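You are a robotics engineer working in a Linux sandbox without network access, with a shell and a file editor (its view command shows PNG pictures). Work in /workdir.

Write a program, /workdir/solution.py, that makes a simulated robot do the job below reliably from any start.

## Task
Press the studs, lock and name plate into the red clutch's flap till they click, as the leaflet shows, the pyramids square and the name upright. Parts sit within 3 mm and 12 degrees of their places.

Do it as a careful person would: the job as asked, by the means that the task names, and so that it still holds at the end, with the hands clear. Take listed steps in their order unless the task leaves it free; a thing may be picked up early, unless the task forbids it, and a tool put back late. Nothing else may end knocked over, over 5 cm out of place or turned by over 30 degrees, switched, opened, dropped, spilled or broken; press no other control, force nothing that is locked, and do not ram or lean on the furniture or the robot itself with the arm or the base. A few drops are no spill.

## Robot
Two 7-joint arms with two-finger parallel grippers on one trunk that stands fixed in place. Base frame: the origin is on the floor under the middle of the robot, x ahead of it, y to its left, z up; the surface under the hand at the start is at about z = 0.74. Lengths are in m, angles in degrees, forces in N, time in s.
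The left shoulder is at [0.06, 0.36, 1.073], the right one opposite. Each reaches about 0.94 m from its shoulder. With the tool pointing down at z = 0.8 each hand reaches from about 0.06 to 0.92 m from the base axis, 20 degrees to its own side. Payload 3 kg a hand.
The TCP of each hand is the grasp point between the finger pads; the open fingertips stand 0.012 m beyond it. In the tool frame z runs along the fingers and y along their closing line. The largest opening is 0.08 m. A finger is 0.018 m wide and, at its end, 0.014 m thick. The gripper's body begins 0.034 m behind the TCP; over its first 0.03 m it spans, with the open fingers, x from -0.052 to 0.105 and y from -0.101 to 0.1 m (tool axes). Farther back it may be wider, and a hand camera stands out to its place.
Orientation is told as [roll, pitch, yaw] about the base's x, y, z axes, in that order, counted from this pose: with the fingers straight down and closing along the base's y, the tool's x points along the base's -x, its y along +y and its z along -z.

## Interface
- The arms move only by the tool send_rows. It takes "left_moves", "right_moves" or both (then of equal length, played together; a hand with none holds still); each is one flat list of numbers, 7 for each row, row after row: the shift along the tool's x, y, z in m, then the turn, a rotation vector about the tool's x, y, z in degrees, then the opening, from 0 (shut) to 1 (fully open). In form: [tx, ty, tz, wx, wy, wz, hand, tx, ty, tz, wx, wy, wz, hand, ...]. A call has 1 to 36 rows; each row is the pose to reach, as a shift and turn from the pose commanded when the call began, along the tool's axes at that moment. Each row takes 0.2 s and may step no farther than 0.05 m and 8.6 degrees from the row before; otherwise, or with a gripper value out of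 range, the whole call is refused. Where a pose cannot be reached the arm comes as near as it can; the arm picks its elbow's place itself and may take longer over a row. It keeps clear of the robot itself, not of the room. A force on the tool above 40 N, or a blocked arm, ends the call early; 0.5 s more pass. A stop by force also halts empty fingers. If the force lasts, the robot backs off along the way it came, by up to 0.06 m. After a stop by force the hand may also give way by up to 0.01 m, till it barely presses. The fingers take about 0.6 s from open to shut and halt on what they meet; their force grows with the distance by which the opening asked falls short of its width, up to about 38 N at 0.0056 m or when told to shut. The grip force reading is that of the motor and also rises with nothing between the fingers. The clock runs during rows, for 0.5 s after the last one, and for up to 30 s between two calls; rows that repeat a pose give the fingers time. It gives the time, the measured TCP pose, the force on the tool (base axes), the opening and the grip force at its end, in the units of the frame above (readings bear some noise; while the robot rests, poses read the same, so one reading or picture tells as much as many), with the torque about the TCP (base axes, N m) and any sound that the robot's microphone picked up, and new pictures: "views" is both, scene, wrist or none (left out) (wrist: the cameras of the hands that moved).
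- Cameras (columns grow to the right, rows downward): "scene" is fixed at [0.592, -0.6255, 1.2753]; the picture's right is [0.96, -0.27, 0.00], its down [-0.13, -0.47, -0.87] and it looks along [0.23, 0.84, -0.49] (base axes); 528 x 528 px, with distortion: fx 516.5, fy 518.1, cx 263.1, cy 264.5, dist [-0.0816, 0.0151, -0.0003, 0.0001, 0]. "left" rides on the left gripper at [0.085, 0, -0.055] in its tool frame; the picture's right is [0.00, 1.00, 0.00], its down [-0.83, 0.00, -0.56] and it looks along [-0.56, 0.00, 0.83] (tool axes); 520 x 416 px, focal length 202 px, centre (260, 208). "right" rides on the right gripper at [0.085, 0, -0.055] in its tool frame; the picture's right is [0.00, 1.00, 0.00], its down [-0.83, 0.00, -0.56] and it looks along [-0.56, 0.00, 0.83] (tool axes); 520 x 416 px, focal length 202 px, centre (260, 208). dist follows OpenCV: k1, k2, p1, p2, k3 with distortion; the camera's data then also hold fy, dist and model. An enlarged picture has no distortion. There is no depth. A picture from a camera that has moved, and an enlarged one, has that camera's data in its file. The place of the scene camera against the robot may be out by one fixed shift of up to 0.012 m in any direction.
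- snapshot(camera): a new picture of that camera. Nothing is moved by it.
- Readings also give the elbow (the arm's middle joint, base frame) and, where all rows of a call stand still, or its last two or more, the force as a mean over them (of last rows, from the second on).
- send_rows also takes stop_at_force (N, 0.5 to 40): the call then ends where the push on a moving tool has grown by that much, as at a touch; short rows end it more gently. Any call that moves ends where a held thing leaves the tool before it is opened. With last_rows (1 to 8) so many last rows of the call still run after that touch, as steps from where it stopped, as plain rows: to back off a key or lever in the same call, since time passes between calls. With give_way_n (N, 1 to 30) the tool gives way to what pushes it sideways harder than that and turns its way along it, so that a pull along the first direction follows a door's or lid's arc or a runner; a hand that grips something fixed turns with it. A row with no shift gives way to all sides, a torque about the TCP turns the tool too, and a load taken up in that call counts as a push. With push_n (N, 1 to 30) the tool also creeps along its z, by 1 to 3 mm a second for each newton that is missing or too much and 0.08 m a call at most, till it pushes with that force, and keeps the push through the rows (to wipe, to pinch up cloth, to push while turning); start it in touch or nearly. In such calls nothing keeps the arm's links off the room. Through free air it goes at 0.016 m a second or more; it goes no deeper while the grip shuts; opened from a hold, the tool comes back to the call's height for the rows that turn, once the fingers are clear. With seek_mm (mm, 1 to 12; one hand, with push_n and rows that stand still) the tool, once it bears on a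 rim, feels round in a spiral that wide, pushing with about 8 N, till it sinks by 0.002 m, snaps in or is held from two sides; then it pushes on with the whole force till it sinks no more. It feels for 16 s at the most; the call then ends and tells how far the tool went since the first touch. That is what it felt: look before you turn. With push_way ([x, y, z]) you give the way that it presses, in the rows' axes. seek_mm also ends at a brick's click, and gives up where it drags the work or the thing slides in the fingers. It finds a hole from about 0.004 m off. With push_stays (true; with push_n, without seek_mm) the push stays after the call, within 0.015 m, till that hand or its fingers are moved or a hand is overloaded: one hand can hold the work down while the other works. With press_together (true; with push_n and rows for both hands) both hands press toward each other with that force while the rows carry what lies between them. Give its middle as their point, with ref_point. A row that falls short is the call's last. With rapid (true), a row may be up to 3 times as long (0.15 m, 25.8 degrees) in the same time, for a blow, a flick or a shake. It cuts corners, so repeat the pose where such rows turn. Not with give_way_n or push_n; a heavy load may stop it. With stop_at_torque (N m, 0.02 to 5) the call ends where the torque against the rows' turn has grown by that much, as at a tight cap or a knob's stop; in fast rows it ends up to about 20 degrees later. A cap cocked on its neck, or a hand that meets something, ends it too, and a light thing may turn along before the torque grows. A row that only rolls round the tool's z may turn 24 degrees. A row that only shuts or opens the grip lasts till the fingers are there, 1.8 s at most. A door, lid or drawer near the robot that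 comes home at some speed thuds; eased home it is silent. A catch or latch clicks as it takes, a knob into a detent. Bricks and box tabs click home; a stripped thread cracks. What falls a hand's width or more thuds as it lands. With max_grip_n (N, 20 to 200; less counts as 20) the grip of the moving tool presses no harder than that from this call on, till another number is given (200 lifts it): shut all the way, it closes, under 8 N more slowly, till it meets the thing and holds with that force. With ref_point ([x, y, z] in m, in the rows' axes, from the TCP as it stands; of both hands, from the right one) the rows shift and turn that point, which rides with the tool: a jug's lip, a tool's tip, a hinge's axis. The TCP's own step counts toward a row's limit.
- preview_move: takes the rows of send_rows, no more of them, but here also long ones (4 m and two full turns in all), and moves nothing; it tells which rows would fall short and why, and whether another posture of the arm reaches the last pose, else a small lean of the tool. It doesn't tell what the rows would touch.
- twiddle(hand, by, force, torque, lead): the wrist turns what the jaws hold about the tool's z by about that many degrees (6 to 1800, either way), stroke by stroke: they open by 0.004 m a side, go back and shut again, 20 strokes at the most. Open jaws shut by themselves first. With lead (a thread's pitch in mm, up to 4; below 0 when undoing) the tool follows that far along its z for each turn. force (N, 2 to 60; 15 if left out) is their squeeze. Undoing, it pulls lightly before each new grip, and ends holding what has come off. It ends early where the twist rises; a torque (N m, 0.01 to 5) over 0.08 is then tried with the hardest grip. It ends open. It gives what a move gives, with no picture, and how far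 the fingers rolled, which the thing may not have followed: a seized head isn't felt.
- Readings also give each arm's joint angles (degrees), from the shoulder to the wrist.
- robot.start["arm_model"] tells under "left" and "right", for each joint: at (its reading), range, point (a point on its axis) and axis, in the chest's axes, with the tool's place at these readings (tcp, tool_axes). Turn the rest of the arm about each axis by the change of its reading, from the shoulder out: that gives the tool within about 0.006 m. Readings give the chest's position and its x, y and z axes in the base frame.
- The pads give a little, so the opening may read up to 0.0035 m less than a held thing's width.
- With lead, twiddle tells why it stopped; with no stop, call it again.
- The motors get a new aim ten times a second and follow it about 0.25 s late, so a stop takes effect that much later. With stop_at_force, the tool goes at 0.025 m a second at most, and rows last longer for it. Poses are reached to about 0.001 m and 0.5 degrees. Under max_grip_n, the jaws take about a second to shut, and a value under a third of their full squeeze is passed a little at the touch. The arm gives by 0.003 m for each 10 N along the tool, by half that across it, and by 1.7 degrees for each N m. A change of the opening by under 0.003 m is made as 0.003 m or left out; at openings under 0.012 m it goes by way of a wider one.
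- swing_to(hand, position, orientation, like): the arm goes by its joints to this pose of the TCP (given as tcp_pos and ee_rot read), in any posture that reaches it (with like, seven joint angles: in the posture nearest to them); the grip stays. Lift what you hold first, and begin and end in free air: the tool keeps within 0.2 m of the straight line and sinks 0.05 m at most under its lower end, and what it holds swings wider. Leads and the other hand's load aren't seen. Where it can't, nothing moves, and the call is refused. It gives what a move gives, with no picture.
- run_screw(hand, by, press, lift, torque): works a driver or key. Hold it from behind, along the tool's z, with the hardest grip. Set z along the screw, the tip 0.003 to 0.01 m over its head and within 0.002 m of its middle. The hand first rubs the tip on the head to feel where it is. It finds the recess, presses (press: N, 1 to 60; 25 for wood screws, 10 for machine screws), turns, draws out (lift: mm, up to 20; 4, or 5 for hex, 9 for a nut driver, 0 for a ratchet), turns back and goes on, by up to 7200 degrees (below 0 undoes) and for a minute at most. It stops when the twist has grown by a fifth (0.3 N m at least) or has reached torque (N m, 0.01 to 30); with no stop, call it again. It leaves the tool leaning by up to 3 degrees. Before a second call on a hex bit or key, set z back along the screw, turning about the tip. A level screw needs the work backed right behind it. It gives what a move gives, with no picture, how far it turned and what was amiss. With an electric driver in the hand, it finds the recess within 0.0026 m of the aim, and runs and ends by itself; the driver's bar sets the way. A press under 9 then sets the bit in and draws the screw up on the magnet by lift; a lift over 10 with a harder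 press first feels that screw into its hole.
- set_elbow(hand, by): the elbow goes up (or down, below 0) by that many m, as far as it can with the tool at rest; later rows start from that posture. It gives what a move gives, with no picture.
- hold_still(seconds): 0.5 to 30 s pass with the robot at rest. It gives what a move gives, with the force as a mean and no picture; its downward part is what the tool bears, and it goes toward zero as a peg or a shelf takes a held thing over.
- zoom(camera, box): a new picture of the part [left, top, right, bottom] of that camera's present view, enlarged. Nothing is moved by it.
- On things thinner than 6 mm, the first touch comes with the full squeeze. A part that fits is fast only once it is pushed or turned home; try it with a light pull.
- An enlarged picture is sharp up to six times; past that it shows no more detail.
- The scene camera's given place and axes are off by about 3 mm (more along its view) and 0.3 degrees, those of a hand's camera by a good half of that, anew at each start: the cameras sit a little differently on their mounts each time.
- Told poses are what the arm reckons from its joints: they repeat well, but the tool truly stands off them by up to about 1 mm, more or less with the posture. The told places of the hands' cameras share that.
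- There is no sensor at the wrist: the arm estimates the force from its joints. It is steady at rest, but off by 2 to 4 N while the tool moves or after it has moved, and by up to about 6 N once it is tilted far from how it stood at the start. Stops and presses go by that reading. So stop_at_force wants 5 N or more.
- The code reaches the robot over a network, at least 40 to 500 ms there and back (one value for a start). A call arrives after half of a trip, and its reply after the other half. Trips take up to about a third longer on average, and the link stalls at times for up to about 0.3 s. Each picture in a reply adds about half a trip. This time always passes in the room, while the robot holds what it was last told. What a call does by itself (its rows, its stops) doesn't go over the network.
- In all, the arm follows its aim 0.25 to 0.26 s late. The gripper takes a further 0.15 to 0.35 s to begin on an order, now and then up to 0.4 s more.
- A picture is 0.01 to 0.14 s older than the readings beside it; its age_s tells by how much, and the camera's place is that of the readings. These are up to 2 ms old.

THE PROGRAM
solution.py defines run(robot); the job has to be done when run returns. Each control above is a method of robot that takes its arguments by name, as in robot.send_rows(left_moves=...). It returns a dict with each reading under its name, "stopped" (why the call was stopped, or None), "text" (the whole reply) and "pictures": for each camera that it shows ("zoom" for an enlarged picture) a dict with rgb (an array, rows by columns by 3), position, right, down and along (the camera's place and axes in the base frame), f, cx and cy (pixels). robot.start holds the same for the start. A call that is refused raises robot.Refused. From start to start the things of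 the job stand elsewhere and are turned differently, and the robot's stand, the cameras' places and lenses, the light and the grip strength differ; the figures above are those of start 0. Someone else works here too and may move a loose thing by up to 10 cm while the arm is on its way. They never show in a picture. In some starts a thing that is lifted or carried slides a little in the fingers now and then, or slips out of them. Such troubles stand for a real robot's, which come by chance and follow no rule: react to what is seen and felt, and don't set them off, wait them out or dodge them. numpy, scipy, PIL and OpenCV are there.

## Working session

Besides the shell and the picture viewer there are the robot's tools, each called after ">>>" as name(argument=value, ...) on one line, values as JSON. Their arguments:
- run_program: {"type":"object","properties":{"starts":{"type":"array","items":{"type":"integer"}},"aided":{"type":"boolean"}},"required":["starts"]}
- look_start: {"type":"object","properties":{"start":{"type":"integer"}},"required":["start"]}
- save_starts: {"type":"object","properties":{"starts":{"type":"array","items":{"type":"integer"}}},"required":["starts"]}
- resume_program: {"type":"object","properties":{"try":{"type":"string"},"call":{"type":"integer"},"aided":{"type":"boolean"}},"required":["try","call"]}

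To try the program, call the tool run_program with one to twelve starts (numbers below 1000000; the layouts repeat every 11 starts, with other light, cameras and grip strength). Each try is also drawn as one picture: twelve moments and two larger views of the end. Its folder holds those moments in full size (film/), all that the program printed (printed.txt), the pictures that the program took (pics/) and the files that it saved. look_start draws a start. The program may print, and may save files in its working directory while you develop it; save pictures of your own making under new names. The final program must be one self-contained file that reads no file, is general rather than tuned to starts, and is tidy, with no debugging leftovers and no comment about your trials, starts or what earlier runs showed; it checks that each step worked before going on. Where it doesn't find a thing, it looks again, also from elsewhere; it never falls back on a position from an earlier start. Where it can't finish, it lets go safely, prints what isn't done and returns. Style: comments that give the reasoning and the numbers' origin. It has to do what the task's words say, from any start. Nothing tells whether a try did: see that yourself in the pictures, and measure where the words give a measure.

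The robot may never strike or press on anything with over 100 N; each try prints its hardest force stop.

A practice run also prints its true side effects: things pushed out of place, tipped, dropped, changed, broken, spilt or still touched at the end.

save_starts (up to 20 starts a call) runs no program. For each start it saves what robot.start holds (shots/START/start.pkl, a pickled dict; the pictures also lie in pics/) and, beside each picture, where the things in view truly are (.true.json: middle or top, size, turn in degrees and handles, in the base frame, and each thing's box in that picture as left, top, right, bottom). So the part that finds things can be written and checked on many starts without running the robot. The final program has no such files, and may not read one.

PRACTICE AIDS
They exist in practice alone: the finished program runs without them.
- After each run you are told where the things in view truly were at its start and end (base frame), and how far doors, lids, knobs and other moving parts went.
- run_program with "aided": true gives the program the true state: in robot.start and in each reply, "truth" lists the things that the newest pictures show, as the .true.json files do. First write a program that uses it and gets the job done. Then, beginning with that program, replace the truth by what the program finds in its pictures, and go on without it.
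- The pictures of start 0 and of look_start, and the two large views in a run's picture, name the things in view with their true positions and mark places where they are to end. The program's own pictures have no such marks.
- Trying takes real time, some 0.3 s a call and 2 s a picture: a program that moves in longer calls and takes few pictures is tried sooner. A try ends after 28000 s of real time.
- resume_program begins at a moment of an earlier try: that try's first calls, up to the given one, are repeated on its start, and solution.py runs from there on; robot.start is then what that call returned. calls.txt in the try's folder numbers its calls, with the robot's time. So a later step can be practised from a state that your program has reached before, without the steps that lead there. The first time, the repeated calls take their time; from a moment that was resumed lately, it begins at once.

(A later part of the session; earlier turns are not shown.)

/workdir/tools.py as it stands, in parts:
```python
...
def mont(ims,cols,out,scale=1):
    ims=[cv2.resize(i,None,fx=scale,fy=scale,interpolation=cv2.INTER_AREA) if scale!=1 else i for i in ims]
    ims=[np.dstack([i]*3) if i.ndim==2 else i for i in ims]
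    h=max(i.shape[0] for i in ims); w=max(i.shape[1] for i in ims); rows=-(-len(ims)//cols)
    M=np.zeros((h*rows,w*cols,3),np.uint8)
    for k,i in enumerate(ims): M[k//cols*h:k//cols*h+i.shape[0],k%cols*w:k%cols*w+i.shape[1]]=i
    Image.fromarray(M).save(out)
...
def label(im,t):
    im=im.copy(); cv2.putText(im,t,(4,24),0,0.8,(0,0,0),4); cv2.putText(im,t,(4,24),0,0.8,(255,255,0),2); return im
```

View /workdir/v/m.png

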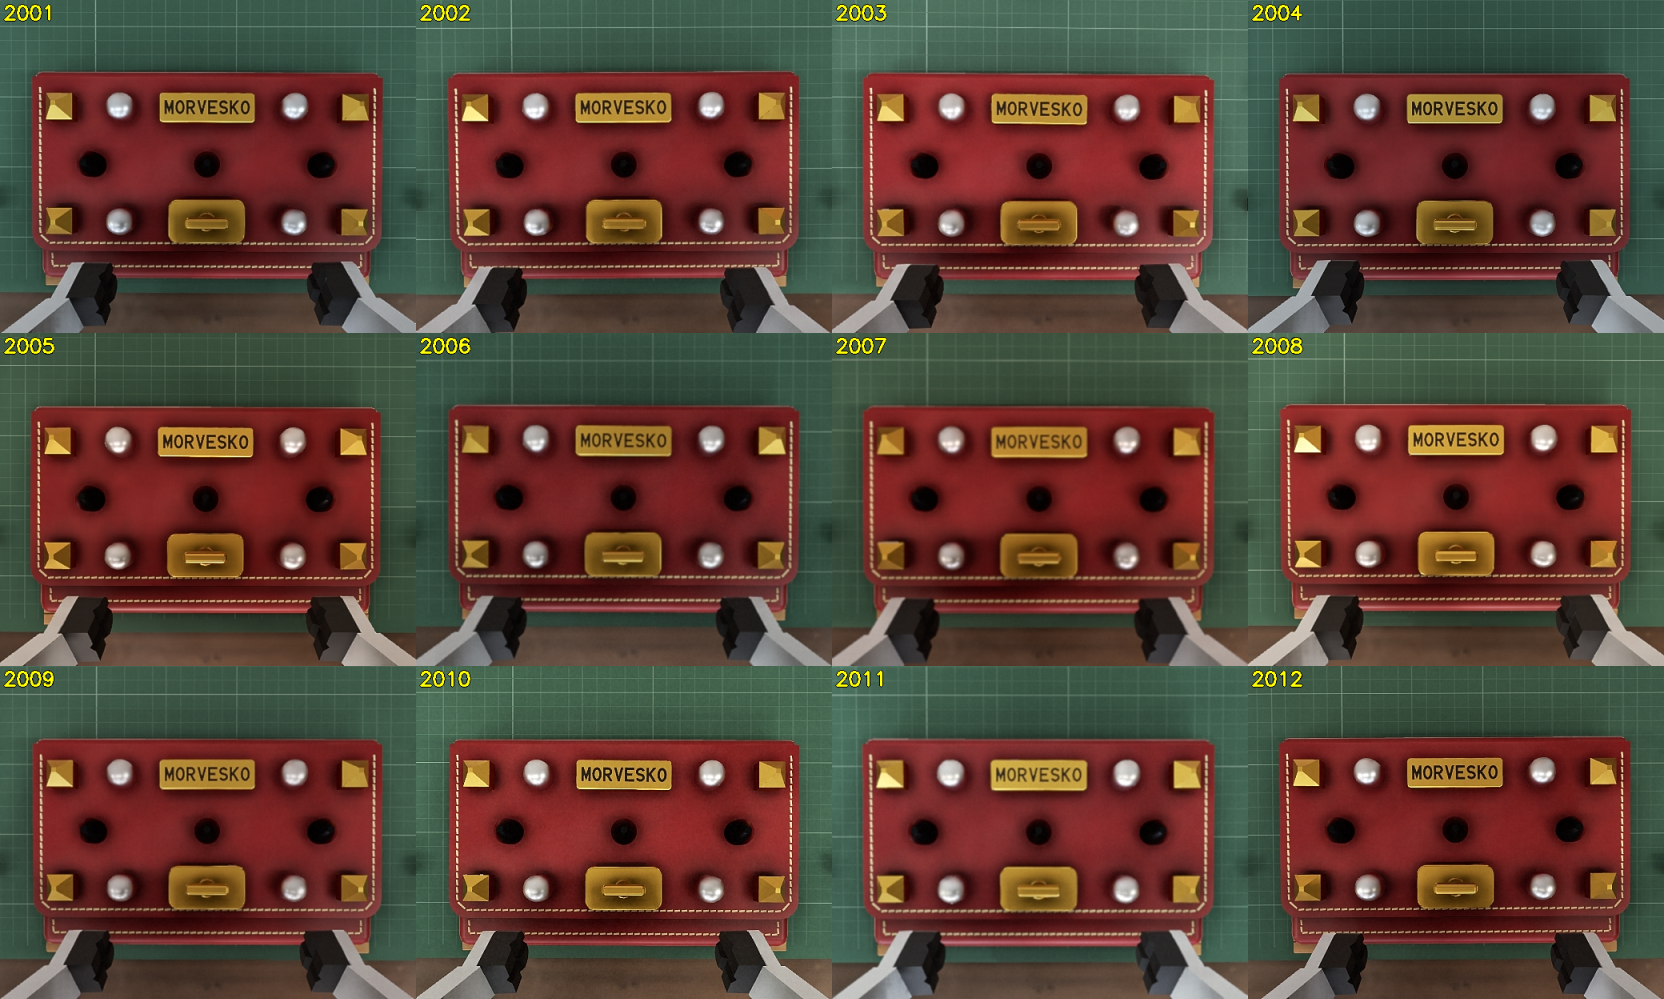

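>>> run_program(starts=[3001,3002,3003,3004,3005,3006,3007,3008,3009,3010,3011,3012])

```text
start 3001: the program ran to its end; ended at 790 s after 358 calls; force stops 0; side effects: none; picture: runs/041_start3001/film.png
truly, at the start (base frame, m): pyramid stud middle [0.771, 0.326, 0.767], turned -90.0 degrees; pyramid stud middle [0.771, 0.28, 0.767], turned -90.0 degrees; pyramid stud middle [0.771, 0.234, 0.767], turned -90.0 degrees; pyramid stud middle [0.771, 0.188, 0.767], turned -90.0 degrees; dome stud middle [0.771, -0.144, 0.767], turned -90.0 degrees; dome stud middle [0.771, -0.19, 0.767], turned -90.0 degrees; dome stud middle [0.771, -0.236, 0.767], turned -90.0 degrees; dome stud middle [0.771, -0.282, 0.767], turned -90.0 degrees; cone stud middle [0.851, 0.293, 0.768], turned -90.0 degrees; cone stud middle [0.851, 0.247, 0.768], turned -90.0 degrees; cone stud middle [0.851, 0.201, 0.768], turned -90.0 degrees; turn lock middle [0.851, -0.167, 0.77], turned -90.0 degrees; name plate middle [0.851, -0.253, 0.764], turned -90.0 degrees; box clutch middle [0.786, 0.022, 0.771], turned -90.0 degrees
truly, at the end (base frame, m): pyramid stud middle [0.827, -0.058, 0.793], turned -89.0 degrees; pyramid stud middle [0.765, -0.058, 0.793], turned -90.0 degrees; pyramid stud middle [0.765, 0.102, 0.793], turned -90.0 degrees; pyramid stud middle [0.827, 0.102, 0.793], turned -90.0 degrees; dome stud middle [0.765, 0.069, 0.793], turned -75.0 degrees; dome stud middle [0.765, -0.025, 0.793], turned -50.0 degrees; dome stud middle [0.827, 0.069, 0.793], turned -65.0 degrees; dome stud middle [0.827, -0.025, 0.793], turned -29.0 degrees; cone stud middle [0.796, -0.041, 0.794], turned -114.0 degrees; cone stud middle [0.796, 0.022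, 0.794], turned -104.0 degrees; cone stud middle [0.796, 0.086, 0.794], turned -97.0 degrees; turn lock middle [0.765, 0.022, 0.796], turned -90.0 degrees; name plate middle [0.827, 0.022, 0.79], turned -90.0 degrees; parcel scale switch middle [0.75, -0.704, 0.945], turned to -7.0 degrees (shut -7.0, open 7.0)
truly, parts that move: parcel scale switch turns from -7 (shut) to 7 (open) degrees: -7 at the start, -7 to -7 on the way, -7 at the end
Trying again, as the part slipped out of the left hand.
Trying again, as the part slipped out of the right hand.
Trying again, as the part slipped out of the left hand.
All parts have clicked home.

start 3002: the program ran to its end; ended at 357 s after 213 calls; force stops 0; side effects: none; picture: runs/041_start3002/film.png
truly, at the start (base frame, m): pyramid stud middle [0.771, 0.326, 0.767], turned -90.0 degrees; pyramid stud middle [0.771, 0.28, 0.767], turned -90.0 degrees; pyramid stud middle [0.771, 0.234, 0.767], turned -90.0 degrees; pyramid stud middle [0.771, 0.188, 0.767], turned -90.0 degrees; dome stud middle [0.771, -0.144, 0.767], turned -90.0 degrees; dome stud middle [0.771, -0.19, 0.767], turned -90.0 degrees; dome stud middle [0.771, -0.236, 0.767], turned -90.0 degrees; dome stud middle [0.771, -0.282, 0.767], turned -90.0 degrees; cone stud middle [0.851, 0.293, 0.768], turned -90.0 degrees; cone stud middle [0.851, 0.247, 0.768], turned -90.0 degrees; cone stud middle [0.851, 0.201, 0.768], turned -90.0 degrees; turn lock middle [0.851, -0.167, 0.77], turned -90.0 degrees; name plate middle [0.851, -0.253, 0.764], turned -90.0 degrees
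truly, at the end (base frame, m): pyramid stud middle [0.825, -0.058, 0.793], turned -89.0 degrees; pyramid stud middle [0.763, -0.058, 0.793], turned -90.0 degrees; pyramid stud middle [0.762, 0.102, 0.793], turned -89.0 degrees; pyramid stud middle [0.824, 0.102, 0.793], turned -90.0 degrees; dome stud middle [0.762, 0.069, 0.793], turned -75.0 degrees; dome stud middle [0.763, -0.025, 0.793], turned -50.0 degrees; dome stud middle [0.824, 0.069, 0.793], turned -69.0 degrees; dome stud middle [0.825, -0.025, 0.793], turned -44.0 degrees; cone stud middle [0.794, -0.042, 0.794], turned -109.0 degrees; cone stud middle [0.793, 0.022, 0.794], turned -104.0 degrees; cone stud middle [0.793, 0.085, 0.794], turned -99.0 degrees; turn lock middle [0.762, 0.022, 0.796], turned -90.0 degrees; name plate middle [0.824, 0.022, 0.79], turned -90.0 degrees
truly, parts that move: parcel scale switch turns from -7 (shut) to 7 (open) degrees: -7 at the start, -7 to -7 on the way, -7 at the end
All parts have clicked home.

start 3003: the program ran to its end; ended at 376 s after 219 calls; force stops 0; side effects: none; picture: runs/041_start3003/film.png
truly, at the start (base frame, m): pyramid stud middle [0.771, 0.426, 0.767], turned -90.0 degrees; pyramid stud middle [0.771, 0.38, 0.767], turned -90.0 degrees; pyramid stud middle [0.771, 0.334, 0.767], turned -90.0 degrees; pyramid stud middle [0.771, 0.288, 0.767], turned -90.0 degrees; dome stud middle [0.771, -0.044, 0.767], turned -90.0 degrees; dome stud middle [0.771, -0.09, 0.767], turned -90.0 degrees; dome stud middle [0.771, -0.136, 0.767], turned -90.0 degrees; dome stud middle [0.771, -0.182, 0.767], turned -90.0 degrees; cone stud middle [0.851, 0.393, 0.768], turned -90.0 degrees; cone stud middle [0.851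, 0.347, 0.768], turned -90.0 degrees; cone stud middle [0.851, 0.301, 0.768], turned -90.0 degrees; turn lock middle [0.851, -0.067, 0.77], turned -90.0 degrees; name plate middle [0.851, -0.153, 0.764], turned -90.0 degrees; box clutch middle [0.786, 0.122, 0.771], turned -90.0 degrees
truly, at the end (base frame, m): pyramid stud middle [0.763, 0.202, 0.793], turned -90.0 degrees; pyramid stud middle [0.762, 0.042, 0.793], turned -90.0 degrees; pyramid stud middle [0.824, 0.042, 0.793], turned -90.0 degrees; pyramid stud middle [0.825, 0.202, 0.793], turned -90.0 degrees; dome stud middle [0.825, 0.169, 0.793], turned -19.0 degrees; dome stud middle [0.763, 0.169, 0.793], turned -25.0 degrees; dome stud middle [0.762, 0.075, 0.793], turned -50.0 degrees; dome stud middle [0.824, 0.075, 0.793], turned -54.0 degrees; cone stud middle [0.794, 0.186, 0.794], turned -105.0 degrees; cone stud middle [0.793, 0.059, 0.794], turned -111.0 degrees; cone stud middle [0.794, 0.122, 0.794], turned -102.0 degrees; turn lock middle [0.763, 0.122, 0.796], turned -90.0 degrees; name plate middle [0.825, 0.122, 0.79], turned -90.0 degrees
truly, parts that move: parcel scale switch turns from -7 (shut) to 7 (open) degrees: -7 at the start, -7 to -7 on the way, -7 at the end
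All parts have clicked home.

start 3004: the program ran to its end; ended at 441 s after 219 calls; force stops 0; side effects: none; picture: runs/041_start3004/film.png
truly, at the start (base frame, m): pyramid stud middle [0.771, 0.426, 0.767], turned -90.0 degrees; pyramid stud middle [0.771, 0.38, 0.767], turned -90.0 degrees; pyramid stud middle [0.771, 0.334, 0.767], turned -90.0 degrees; pyramid stud middle [0.771, 0.288, 0.767], turned -90.0 degrees; dome stud middle [0.771, -0.044, 0.767], turned -90.0 degrees; dome stud middle [0.771, -0.09, 0.767], turned -90.0 degrees; dome stud middle [0.771, -0.136, 0.767], turned -90.0 degrees; dome stud middle [0.771, -0.182, 0.767], turned -90.0 degrees; cone stud middle [0.851, 0.393, 0.768], turned -90.0 degrees; cone stud middle [0.851, 0.347, 0.768], turned -90.0 degrees; cone stud middle [0.851, 0.301, 0.768], turned -90.0 degrees; turn lock middle [0.851, -0.067, 0.77], turned -90.0 degrees; name plate middle [0.851, -0.153, 0.764], turned -90.0 degrees; box clutch middle [0.786, 0.122, 0.771], turned -90.0 degrees
truly, at the end (base frame, m): pyramid stud middle [0.761, 0.202, 0.793], turned -90.0 degrees; pyramid stud middle [0.761, 0.042, 0.793], turned -90.0 degrees; pyramid stud middle [0.823, 0.042, 0.793], turned -90.0 degrees; pyramid stud middle [0.823, 0.202, 0.793], turned -90.0 degrees; dome stud middle [0.823, 0.169, 0.793], turned -16.0 degrees; dome stud middle [0.761, 0.169, 0.793], turned -25.0 degrees; dome stud middle [0.761, 0.075, 0.793], turned -51.0 degrees; dome stud middle [0.823, 0.075, 0.793], turned -54.0 degrees; cone stud middle [0.792, 0.185, 0.794], turned -129.0 degrees; cone stud middle [0.792, 0.122, 0.794], turned -110.0 degrees; cone stud middle [0.792, 0.058, 0.794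], turned -96.0 degrees; turn lock middle [0.761, 0.122, 0.796], turned -90.0 degrees; name plate middle [0.823, 0.122, 0.79], turned -90.0 degrees; parcel scale switch middle [0.75, -0.604, 0.945], turned to -7.0 degrees (shut -7.0, open 7.0)
truly, parts that move: parcel scale switch turns from -7 (shut) to 7 (open) degrees: -7 at the start, -7 to -7 on the way, -7 at the end
All parts have clicked home.

start 3005: the program ran to its end; ended at 409 s after 215 calls; force stops 0; side effects: none; picture: runs/041_start3005/film.png
truly, at the start (base frame, m): pyramid stud middle [0.771, 0.326, 0.767], turned -90.0 degrees; pyramid stud middle [0.771, 0.28, 0.767], turned -90.0 degrees; pyramid stud middle [0.771, 0.234, 0.767], turned -90.0 degrees; pyramid stud middle [0.771, 0.188, 0.767], turned -90.0 degrees; dome stud middle [0.771, -0.144, 0.767], turned -90.0 degrees; dome stud middle [0.771, -0.19, 0.767], turned -90.0 degrees; dome stud middle [0.771, -0.236, 0.767], turned -90.0 degrees; dome stud middle [0.771, -0.282, 0.767], turned -90.0 degrees; cone stud middle [0.851, 0.293, 0.768], turned -90.0 degrees; cone stud middle [0.851, 0.247, 0.768], turned -90.0 degrees; cone stud middle [0.851, 0.201, 0.768], turned -90.0 degrees; turn lock middle [0.851, -0.167, 0.77], turned -90.0 degrees; name plate middle [0.851, -0.253, 0.764], turned -90.0 degrees
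truly, at the end (base frame, m): pyramid stud middle [0.825, -0.057, 0.793], turned -90.0 degrees; pyramid stud middle [0.763, -0.058, 0.793], turned -89.0 degrees; pyramid stud middle [0.763, 0.102, 0.793], turned -90.0 degrees; pyramid stud middle [0.825, 0.103, 0.793], turned -89.0 degrees; dome stud middle [0.763, 0.069, 0.793], turned -75.0 degrees; dome stud middle [0.763, -0.025, 0.793], turned -49.0 degrees; dome stud middle [0.825, 0.07, 0.793], turned -68.0 degrees; dome stud middle [0.825, -0.024, 0.793], turned -45.0 degrees; cone stud middle [0.794, -0.041, 0.794], turned -109.0 degrees; cone stud middle [0.794, 0.022, 0.794], turned -103.0 degrees; cone stud middle [0.794, 0.086, 0.794], turned -98.0 degrees; turn lock middle [0.763, 0.022, 0.796], turned -89.0 degrees; name plate middle [0.825, 0.023, 0.79], turned -90.0 degrees
truly, parts that move: parcel scale switch turns from -7 (shut) to 7 (open) degrees: -7 at the start, -7 to -7 on the way, -7 at the end
All parts have clicked home.

start 3006: the program ran to its end; ended at 366 s after 202 calls; force stops 0; side effects: none; picture: runs/041_start3006/film.png
truly, at the start (base frame, m): pyramid stud middle [0.771, 0.276, 0.767], turned -90.0 degrees; pyramid stud middle [0.771, 0.23, 0.767], turned -90.0 degrees; pyramid stud middle [0.771, 0.184, 0.767], turned -90.0 degrees; pyramid stud middle [0.771, 0.138, 0.767], turned -90.0 degrees; dome stud middle [0.771, -0.194, 0.767], turned -90.0 degrees; dome stud middle [0.771, -0.24, 0.767], turned -90.0 degrees; dome stud middle [0.771, -0.286, 0.767], turned -90.0 degrees; dome stud middle [0.771, -0.332, 0.767], turned -90.0 degrees; cone stud middle [0.851, 0.243, 0.768], turned -90.0 degrees; cone stud middle [0.851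, 0.197, 0.768], turned -90.0 degrees; cone stud middle [0.851, 0.151, 0.768], turned -90.0 degrees; turn lock middle [0.851, -0.217, 0.77], turned -90.0 degrees; name plate middle [0.851, -0.303, 0.764], turned -90.0 degrees; box clutch middle [0.786, -0.028, 0.771], turned -90.0 degrees
truly, at the end (base frame, m): pyramid stud middle [0.826, -0.108, 0.793], turned -89.0 degrees; pyramid stud middle [0.764, -0.108, 0.793], turned -90.0 degrees; pyramid stud middle [0.764, 0.052, 0.793], turned -90.0 degrees; pyramid stud middle [0.826, 0.052, 0.793], turned -90.0 degrees; dome stud middle [0.826, 0.019, 0.793], turned -70.0 degrees; dome stud middle [0.826, -0.075, 0.793], turned -46.0 degrees; dome stud middle [0.764, -0.075, 0.793], turned -41.0 degrees; dome stud middle [0.764, 0.019, 0.793], turned -60.0 degrees; cone stud middle [0.795, -0.028, 0.794], turned -110.0 degrees; cone stud middle [0.795, 0.036, 0.794], turned -103.0 degrees; cone stud middle [0.795, -0.091, 0.794], turned -105.0 degrees; turn lock middle [0.764, -0.028, 0.796], turned -90.0 degrees; name plate middle [0.826, -0.028, 0.79], turned -90.0 degrees
truly, parts that move: parcel scale switch turns from -7 (shut) to 7 (open) degrees: -7 at the start, -7 to -7 on the way, -7 at the end
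All parts have clicked home.

start 3007: the program ran to its end; ended at 373 s after 205 calls; force stops 0; side effects: none; picture: runs/041_start3007/film.png
truly, at the start (base frame, m): pyramid stud middle [0.771, 0.276, 0.767], turned -90.0 degrees; pyramid stud middle [0.771, 0.23, 0.767], turned -90.0 degrees; pyramid stud middle [0.771, 0.184, 0.767], turned -90.0 degrees; pyramid stud middle [0.771, 0.138, 0.767], turned -90.0 degrees; dome stud middle [0.771, -0.194, 0.767], turned -90.0 degrees; dome stud middle [0.771, -0.24, 0.767], turned -90.0 degrees; dome stud middle [0.771, -0.286, 0.767], turned -90.0 degrees; dome stud middle [0.771, -0.332, 0.767], turned -90.0 degrees; cone stud middle [0.851, 0.243, 0.768], turned -90.0 degrees; cone stud middle [0.851, 0.197, 0.768], turned -90.0 degrees; cone stud middle [0.851, 0.151, 0.768], turned -90.0 degrees; turn lock middle [0.851, -0.217, 0.77], turned -90.0 degrees; name plate middle [0.851, -0.303, 0.764], turned -90.0 degrees; box clutch middle [0.786, -0.028, 0.771], turned -90.0 degrees
truly, at the end (base frame, m): pyramid stud middle [0.823, -0.108, 0.793], turned -90.0 degrees; pyramid stud middle [0.761, -0.108, 0.793], turned -90.0 degrees; pyramid stud middle [0.761, 0.052, 0.793], turned -90.0 degrees; pyramid stud middle [0.823, 0.052, 0.793], turned -89.0 degrees; dome stud middle [0.823, 0.019, 0.793], turned -70.0 degrees; dome stud middle [0.823, -0.075, 0.793], turned -46.0 degrees; dome stud middle [0.761, -0.075, 0.793], turned -41.0 degrees; dome stud middle [0.761, 0.019, 0.793], turned -59.0 degrees; cone stud middle [0.792, -0.028, 0.794], turned -110.0 degrees; cone stud middle [0.792, 0.036, 0.794], turned -104.0 degrees; cone stud middle [0.792, -0.091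, 0.794], turned -106.0 degrees; turn lock middle [0.761, -0.028, 0.796], turned -90.0 degrees; name plate middle [0.823, -0.028, 0.79], turned -90.0 degrees; parcel scale switch middle [0.75, -0.754, 0.945], turned to -7.0 degrees (shut -7.0, open 7.0)
truly, parts that move: parcel scale switch turns from -7 (shut) to 7 (open) degrees: -7 at the start, -7 to -7 on the way, -7 at the end
All parts have clicked home.

start 3008: the program ran to its end; ended at 653 s after 323 calls; force stops 0; side effects: none; picture: runs/041_start3008/film.png
truly, at the start (base frame, m): pyramid stud middle [0.771, 0.326, 0.767], turned -90.0 degrees; pyramid stud middle [0.771, 0.28, 0.767], turned -90.0 degrees; pyramid stud middle [0.771, 0.234, 0.767], turned -90.0 degrees; pyramid stud middle [0.771, 0.188, 0.767], turned -90.0 degrees; dome stud middle [0.771, -0.144, 0.767], turned -90.0 degrees; dome stud middle [0.771, -0.19, 0.767], turned -90.0 degrees; dome stud middle [0.771, -0.236, 0.767], turned -90.0 degrees; dome stud middle [0.771, -0.282, 0.767], turned -90.0 degrees; cone stud middle [0.851, 0.293, 0.768], turned -90.0 degrees; cone stud middle [0.851, 0.247, 0.768], turned -90.0 degrees; cone stud middle [0.851, 0.201, 0.768], turned -90.0 degrees; turn lock middle [0.851, -0.167, 0.77], turned -90.0 degrees; name plate middle [0.851, -0.253, 0.764], turned -90.0 degrees; box clutch middle [0.786, 0.022, 0.771], turned -90.0 degrees; clutch board middle [0.826, 0.022, 0.752], turned -90.0 degrees
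truly, at the end (base frame, m): pyramid stud middle [0.824, -0.058, 0.793], turned -90.0 degrees; pyramid stud middle [0.762, -0.058, 0.793], turned -90.0 degrees; pyramid stud middle [0.761, 0.102, 0.793], turned -90.0 degrees; pyramid stud middle [0.823, 0.102, 0.793], turned -89.0 degrees; dome stud middle [0.761, 0.069, 0.793], turned -76.0 degrees; dome stud middle [0.762, -0.025, 0.793], turned -50.0 degrees; dome stud middle [0.823, 0.069, 0.793], turned -65.0 degrees; dome stud middle [0.824, -0.025, 0.793], turned -40.0 degrees; cone stud middle [0.793, -0.042, 0.794], turned -114.0 degrees; cone stud middle [0.793, 0.022, 0.794], turned -105.0 degrees; cone stud middle [0.792, 0.085, 0.794], turned -99.0 degrees; turn lock middle [0.762, 0.022, 0.796], turned -90.0 degrees; name plate middle [0.824, 0.022, 0.79], turned -90.0 degrees; parcel scale switch middle [0.75, -0.704, 0.945], turned to -7.0 degrees (shut -7.0, open 7.0)
truly, parts that move: parcel scale switch turns from -7 (shut) to 7 (open) degrees: -7 at the start, -7 to -7 on the way, -7 at the end
Trying again, as the part slipped out of the right hand.
All parts have clicked home.

start 3009: the program ran to its end; ended at 436 s after 230 calls; force stops 0; side effects: none; picture: runs/041_start3009/film.png
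truly, at the start (base frame, m): pyramid stud middle [0.771, 0.426, 0.767], turned -90.0 degrees; pyramid stud middle [0.771, 0.38, 0.767], turned -90.0 degrees; pyramid stud middle [0.771, 0.334, 0.767], turned -90.0 degrees; pyramid stud middle [0.771, 0.288, 0.767], turned -90.0 degrees; dome stud middle [0.771, -0.044, 0.767], turned -90.0 degrees; dome stud middle [0.771, -0.09, 0.767], turned -90.0 degrees; dome stud middle [0.771, -0.136, 0.767], turned -90.0 degrees; dome stud middle [0.771, -0.182, 0.767], turned -90.0 degrees; cone stud middle [0.851, 0.393, 0.768], turned -90.0 degrees; cone stud middle [0.851, 0.347, 0.768], turned -90.0 degrees; cone stud middle [0.851, 0.301, 0.768], turned -90.0 degrees; turn lock middle [0.851, -0.067, 0.77], turned -90.0 degrees; name plate middle [0.851, -0.153, 0.764], turned -90.0 degrees
truly, at the end (base frame, m): pyramid stud middle [0.763, 0.202, 0.793], turned -90.0 degrees; pyramid stud middle [0.763, 0.042, 0.793], turned -90.0 degrees; pyramid stud middle [0.825, 0.042, 0.793], turned -90.0 degrees; pyramid stud middle [0.825, 0.202, 0.793], turned -89.0 degrees; dome stud middle [0.825, 0.169, 0.793], turned -20.0 degrees; dome stud middle [0.763, 0.169, 0.793], turned -25.0 degrees; dome stud middle [0.763, 0.075, 0.793], turned -55.0 degrees; dome stud middle [0.825, 0.075, 0.793], turned -55.0 degrees; cone stud middle [0.794, 0.185, 0.794], turned -105.0 degrees; cone stud middle [0.794, 0.122, 0.794], turned -110.0 degrees; cone stud middle [0.794, 0.058, 0.794], turned -104.0 degrees; turn lock middle [0.763, 0.122, 0.796], turned -90.0 degrees; name plate middle [0.825, 0.122, 0.79], turned -90.0 degrees
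truly, parts that move: parcel scale switch turns from -7 (shut) to 7 (open) degrees: -7 at the start, -7 to -7 on the way, -7 at the end
All parts have clicked home.

start 3010: the program ran to its end; ended at 509 s after 278 calls; force stops 0; side effects: none; picture: runs/041_start3010/film.png
truly, at the start (base frame, m): pyramid stud middle [0.771, 0.326, 0.767], turned -90.0 degrees; pyramid stud middle [0.771, 0.28, 0.767], turned -90.0 degrees; pyramid stud middle [0.771, 0.234, 0.767], turned -90.0 degrees; pyramid stud middle [0.771, 0.188, 0.767], turned -90.0 degrees; dome stud middle [0.771, -0.144, 0.767], turned -90.0 degrees; dome stud middle [0.771, -0.19, 0.767], turned -90.0 degrees; dome stud middle [0.771, -0.236, 0.767], turned -90.0 degrees; dome stud middle [0.771, -0.282, 0.767], turned -90.0 degrees; cone stud middle [0.851, 0.293, 0.768], turned -90.0 degrees; cone stud middle [0.851, 0.247, 0.768], turned -90.0 degrees; cone stud middle [0.851, 0.201, 0.768], turned -90.0 degrees; turn lock middle [0.851, -0.167, 0.77], turned -90.0 degrees; name plate middle [0.851, -0.253, 0.764], turned -90.0 degrees
truly, at the end (base frame, m): pyramid stud middle [0.826, -0.058, 0.793], turned -90.0 degrees; pyramid stud middle [0.764, -0.058, 0.793], turned -90.0 degrees; pyramid stud middle [0.763, 0.102, 0.793], turned -90.0 degrees; pyramid stud middle [0.825, 0.102, 0.793], turned -90.0 degrees; dome stud middle [0.763, 0.069, 0.793], turned -75.0 degrees; dome stud middle [0.764, -0.025, 0.793], turned -50.0 degrees; dome stud middle [0.825, 0.069, 0.793], turned -65.0 degrees; dome stud middle [0.826, -0.025, 0.793], turned -41.0 degrees; cone stud middle [0.795, -0.041, 0.794], turned -110.0 degrees; cone stud middle [0.795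, 0.022, 0.794], turned -103.0 degrees; cone stud middle [0.794, 0.086, 0.794], turned -99.0 degrees; turn lock middle [0.764, 0.022, 0.796], turned 90.0 degrees; name plate middle [0.826, 0.022, 0.79], turned -90.0 degrees; parcel scale switch middle [0.75, -0.704, 0.945], turned to -7.0 degrees (shut -7.0, open 7.0)
truly, parts that move: parcel scale switch turns from -7 (shut) to 7 (open) degrees: -7 at the start, -7 to -7 on the way, -7 at the end
Trying again, as the part slipped out of the right hand.
Trying again, as the part slipped out of the left hand.
All parts have clicked home.

start 3011: the program ran to its end; ended at 514 s after 279 calls; force stops 0; side effects: none; picture: runs/041_start3011/film.png
truly, at the start (base frame, m): pyramid stud middle [0.771, 0.326, 0.767], turned -90.0 degrees; pyramid stud middle [0.771, 0.28, 0.767], turned -90.0 degrees; pyramid stud middle [0.771, 0.234, 0.767], turned -90.0 degrees; pyramid stud middle [0.771, 0.188, 0.767], turned -90.0 degrees; dome stud middle [0.771, -0.144, 0.767], turned -90.0 degrees; dome stud middle [0.771, -0.19, 0.767], turned -90.0 degrees; dome stud middle [0.771, -0.236, 0.767], turned -90.0 degrees; dome stud middle [0.771, -0.282, 0.767], turned -90.0 degrees; cone stud middle [0.851, 0.293, 0.768], turned -90.0 degrees; cone stud middle [0.851, 0.247, 0.768], turned -90.0 degrees; cone stud middle [0.851, 0.201, 0.768], turned -90.0 degrees; turn lock middle [0.851, -0.167, 0.77], turned -90.0 degrees; name plate middle [0.851, -0.253, 0.764], turned -90.0 degrees; box clutch middle [0.786, 0.022, 0.771], turned -90.0 degrees; clutch board middle [0.826, 0.022, 0.752], turned -90.0 degrees
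truly, at the end (base frame, m): pyramid stud middle [0.825, -0.058, 0.793], turned -90.0 degrees; pyramid stud middle [0.763, -0.058, 0.793], turned -91.0 degrees; pyramid stud middle [0.763, 0.102, 0.793], turned -90.0 degrees; pyramid stud middle [0.825, 0.102, 0.793], turned -90.0 degrees; dome stud middle [0.763, 0.069, 0.793], turned -75.0 degrees; dome stud middle [0.763, -0.025, 0.793], turned -50.0 degrees; dome stud middle [0.825, 0.069, 0.793], turned -67.0 degrees; dome stud middle [0.825, -0.025, 0.793], turned -41.0 degrees; cone stud middle [0.794, -0.041, 0.794], turned -113.0 degrees; cone stud middle [0.794, 0.022, 0.794], turned -103.0 degrees; cone stud middle [0.794, 0.086, 0.794], turned -99.0 degrees; turn lock middle [0.763, 0.022, 0.796], turned -90.0 degrees; name plate middle [0.825, 0.022, 0.79], turned -90.0 degrees; parcel scale switch middle [0.75, -0.704, 0.945], turned to -7.0 degrees (shut -7.0, open 7.0)
truly, parts that move: parcel scale switch turns from -7 (shut) to 7 (open) degrees: -7 at the start, -7 to -7 on the way, -7 at the end
Trying again, as the part slipped out of the right hand.
All parts have clicked home.

start 3012: the program ran to its end; ended at 353 s after 214 calls; force stops 0; side effects: none; picture: runs/041_start3012/film.png
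truly, at the start (base frame, m): pyramid stud middle [0.771, 0.326, 0.767], turned -90.0 degrees; pyramid stud middle [0.771, 0.28, 0.767], turned -90.0 degrees; pyramid stud middle [0.771, 0.234, 0.767], turned -90.0 degrees; pyramid stud middle [0.771, 0.188, 0.767], turned -90.0 degrees; dome stud middle [0.771, -0.144, 0.767], turned -90.0 degrees; dome stud middle [0.771, -0.19, 0.767], turned -90.0 degrees; dome stud middle [0.771, -0.236, 0.767], turned -90.0 degrees; dome stud middle [0.771, -0.282, 0.767], turned -90.0 degrees; cone stud middle [0.851, 0.293, 0.768], turned -90.0 degrees; cone stud middle [0.851, 0.247, 0.768], turned -90.0 degrees; cone stud middle [0.851, 0.201, 0.768], turned -90.0 degrees; turn lock middle [0.851, -0.167, 0.77], turned -90.0 degrees; name plate middle [0.851, -0.253, 0.764], turned -90.0 degrees; box clutch middle [0.786, 0.022, 0.771], turned -90.0 degrees; clutch board middle [0.826, 0.022, 0.752], turned -90.0 degrees
truly, at the end (base frame, m): pyramid stud middle [0.826, -0.058, 0.793], turned -89.0 degrees; pyramid stud middle [0.764, -0.058, 0.793], turned -90.0 degrees; pyramid stud middle [0.763, 0.102, 0.793], turned -89.0 degrees; pyramid stud middle [0.825, 0.102, 0.793], turned -90.0 degrees; dome stud middle [0.763, 0.069, 0.793], turned -74.0 degrees; dome stud middle [0.764, -0.025, 0.793], turned -49.0 degrees; dome stud middle [0.825, 0.069, 0.793], turned -68.0 degrees; dome stud middle [0.826, -0.025, 0.793], turned -41.0 degrees; cone stud middle [0.795, -0.042, 0.794], turned -112.0 degrees; cone stud middle [0.794, 0.085, 0.794], turned -98.0 degrees; cone stud middle [0.795, 0.022, 0.794], turned -104.0 degrees; turn lock middle [0.764, 0.022, 0.796], turned -90.0 degrees; name plate middle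 [0.826, 0.022, 0.79], turned -90.0 degrees; parcel scale switch middle [0.75, -0.704, 0.945], turned to -7.0 degrees (shut -7.0, open 7.0)
truly, parts that move: parcel scale switch turns from -7 (shut) to 7 (open) degrees: -7 at the start, -7 to -7 on the way, -7 at the end
All parts have clicked home.
```

```bash
cd /workdir; cmp solution.py old/clean_040.py && echo same; grep -c slipped runs/04[01]_start*/printed.txt | grep -v ':0'; cat runs/04[01]_start*/printed.txt | sort | uniq -c; python3 - <<'EOF'
import glob
from tools import *
ims=[]
for d in sorted(glob.glob('runs/041_start*')):
    f=sorted(glob.glob(d+'/pics/*.png'))[-1]
    ims.append(label(np.array(Image.open(f).convert('RGB')),d[-4:]))
mont(ims,4,'v/m.png',0.8)
EOF
```

```text
same
runs/040_start2006/printed.txt:1
runs/040_start2011/printed.txt:1
runs/041_start3001/printed.txt:3
runs/041_start3008/printed.txt:1
runs/041_start3010/printed.txt:2
runs/041_start3011/printed.txt:1
     24 All parts have clicked home.
      4 Trying again, as the part slipped out of the left hand.
      5 Trying again, as the part slipped out of the right hand.
```

View /workdir/v/m.png

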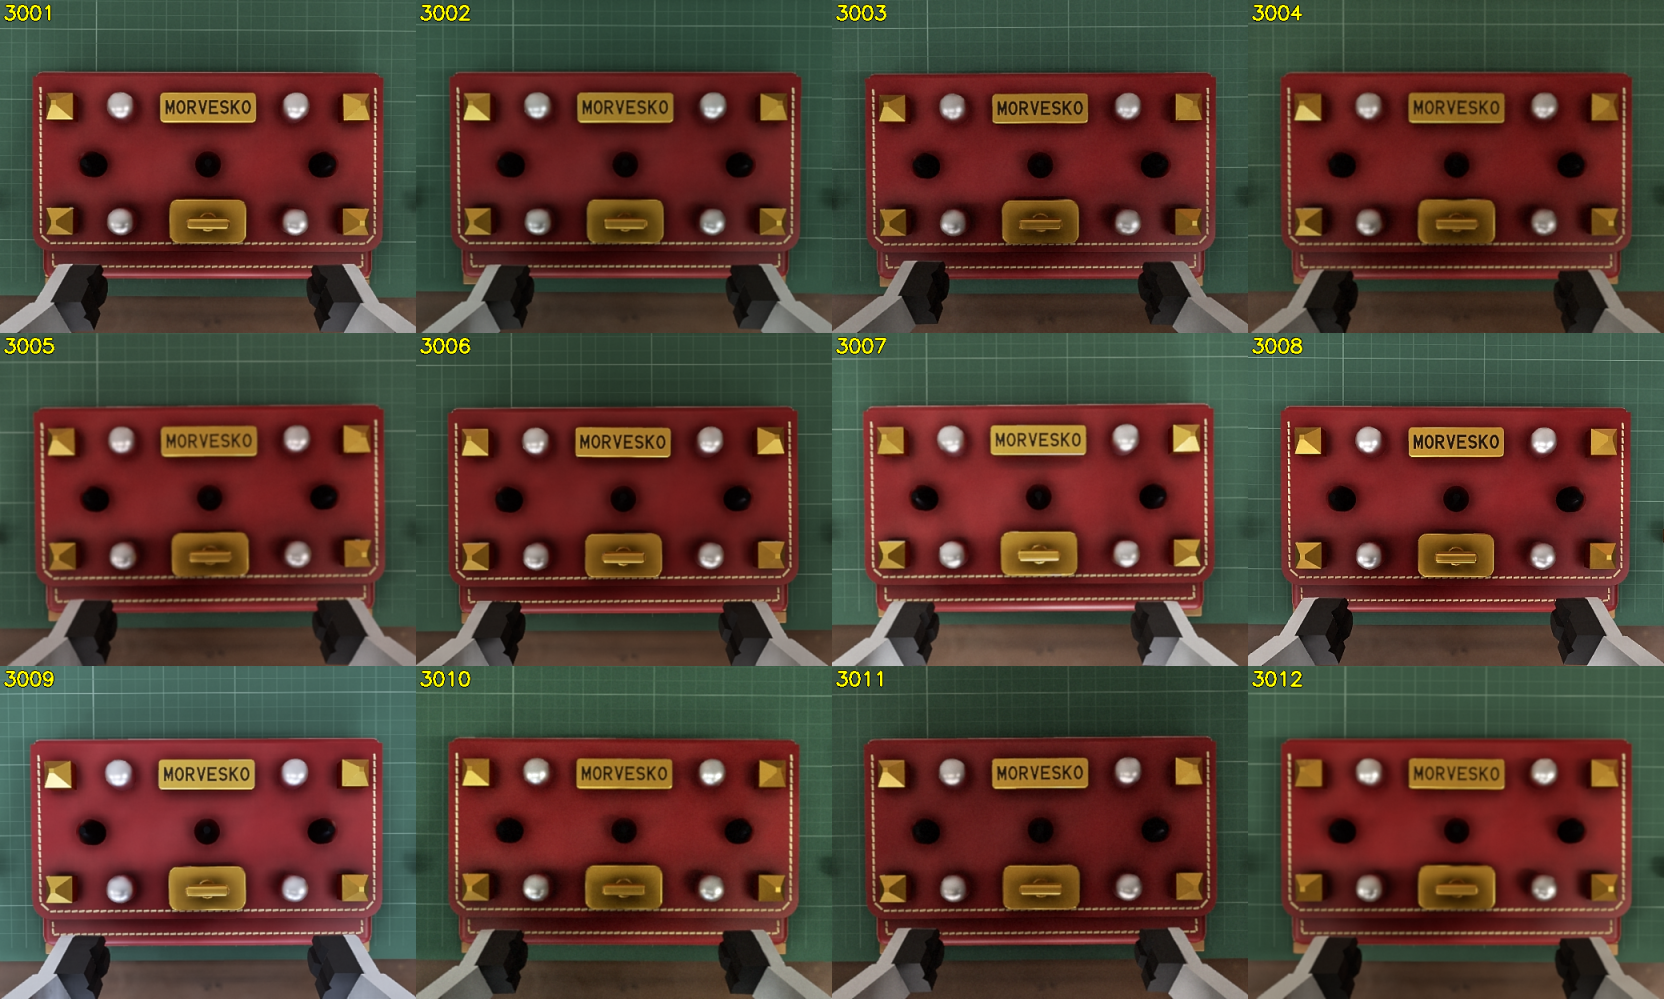

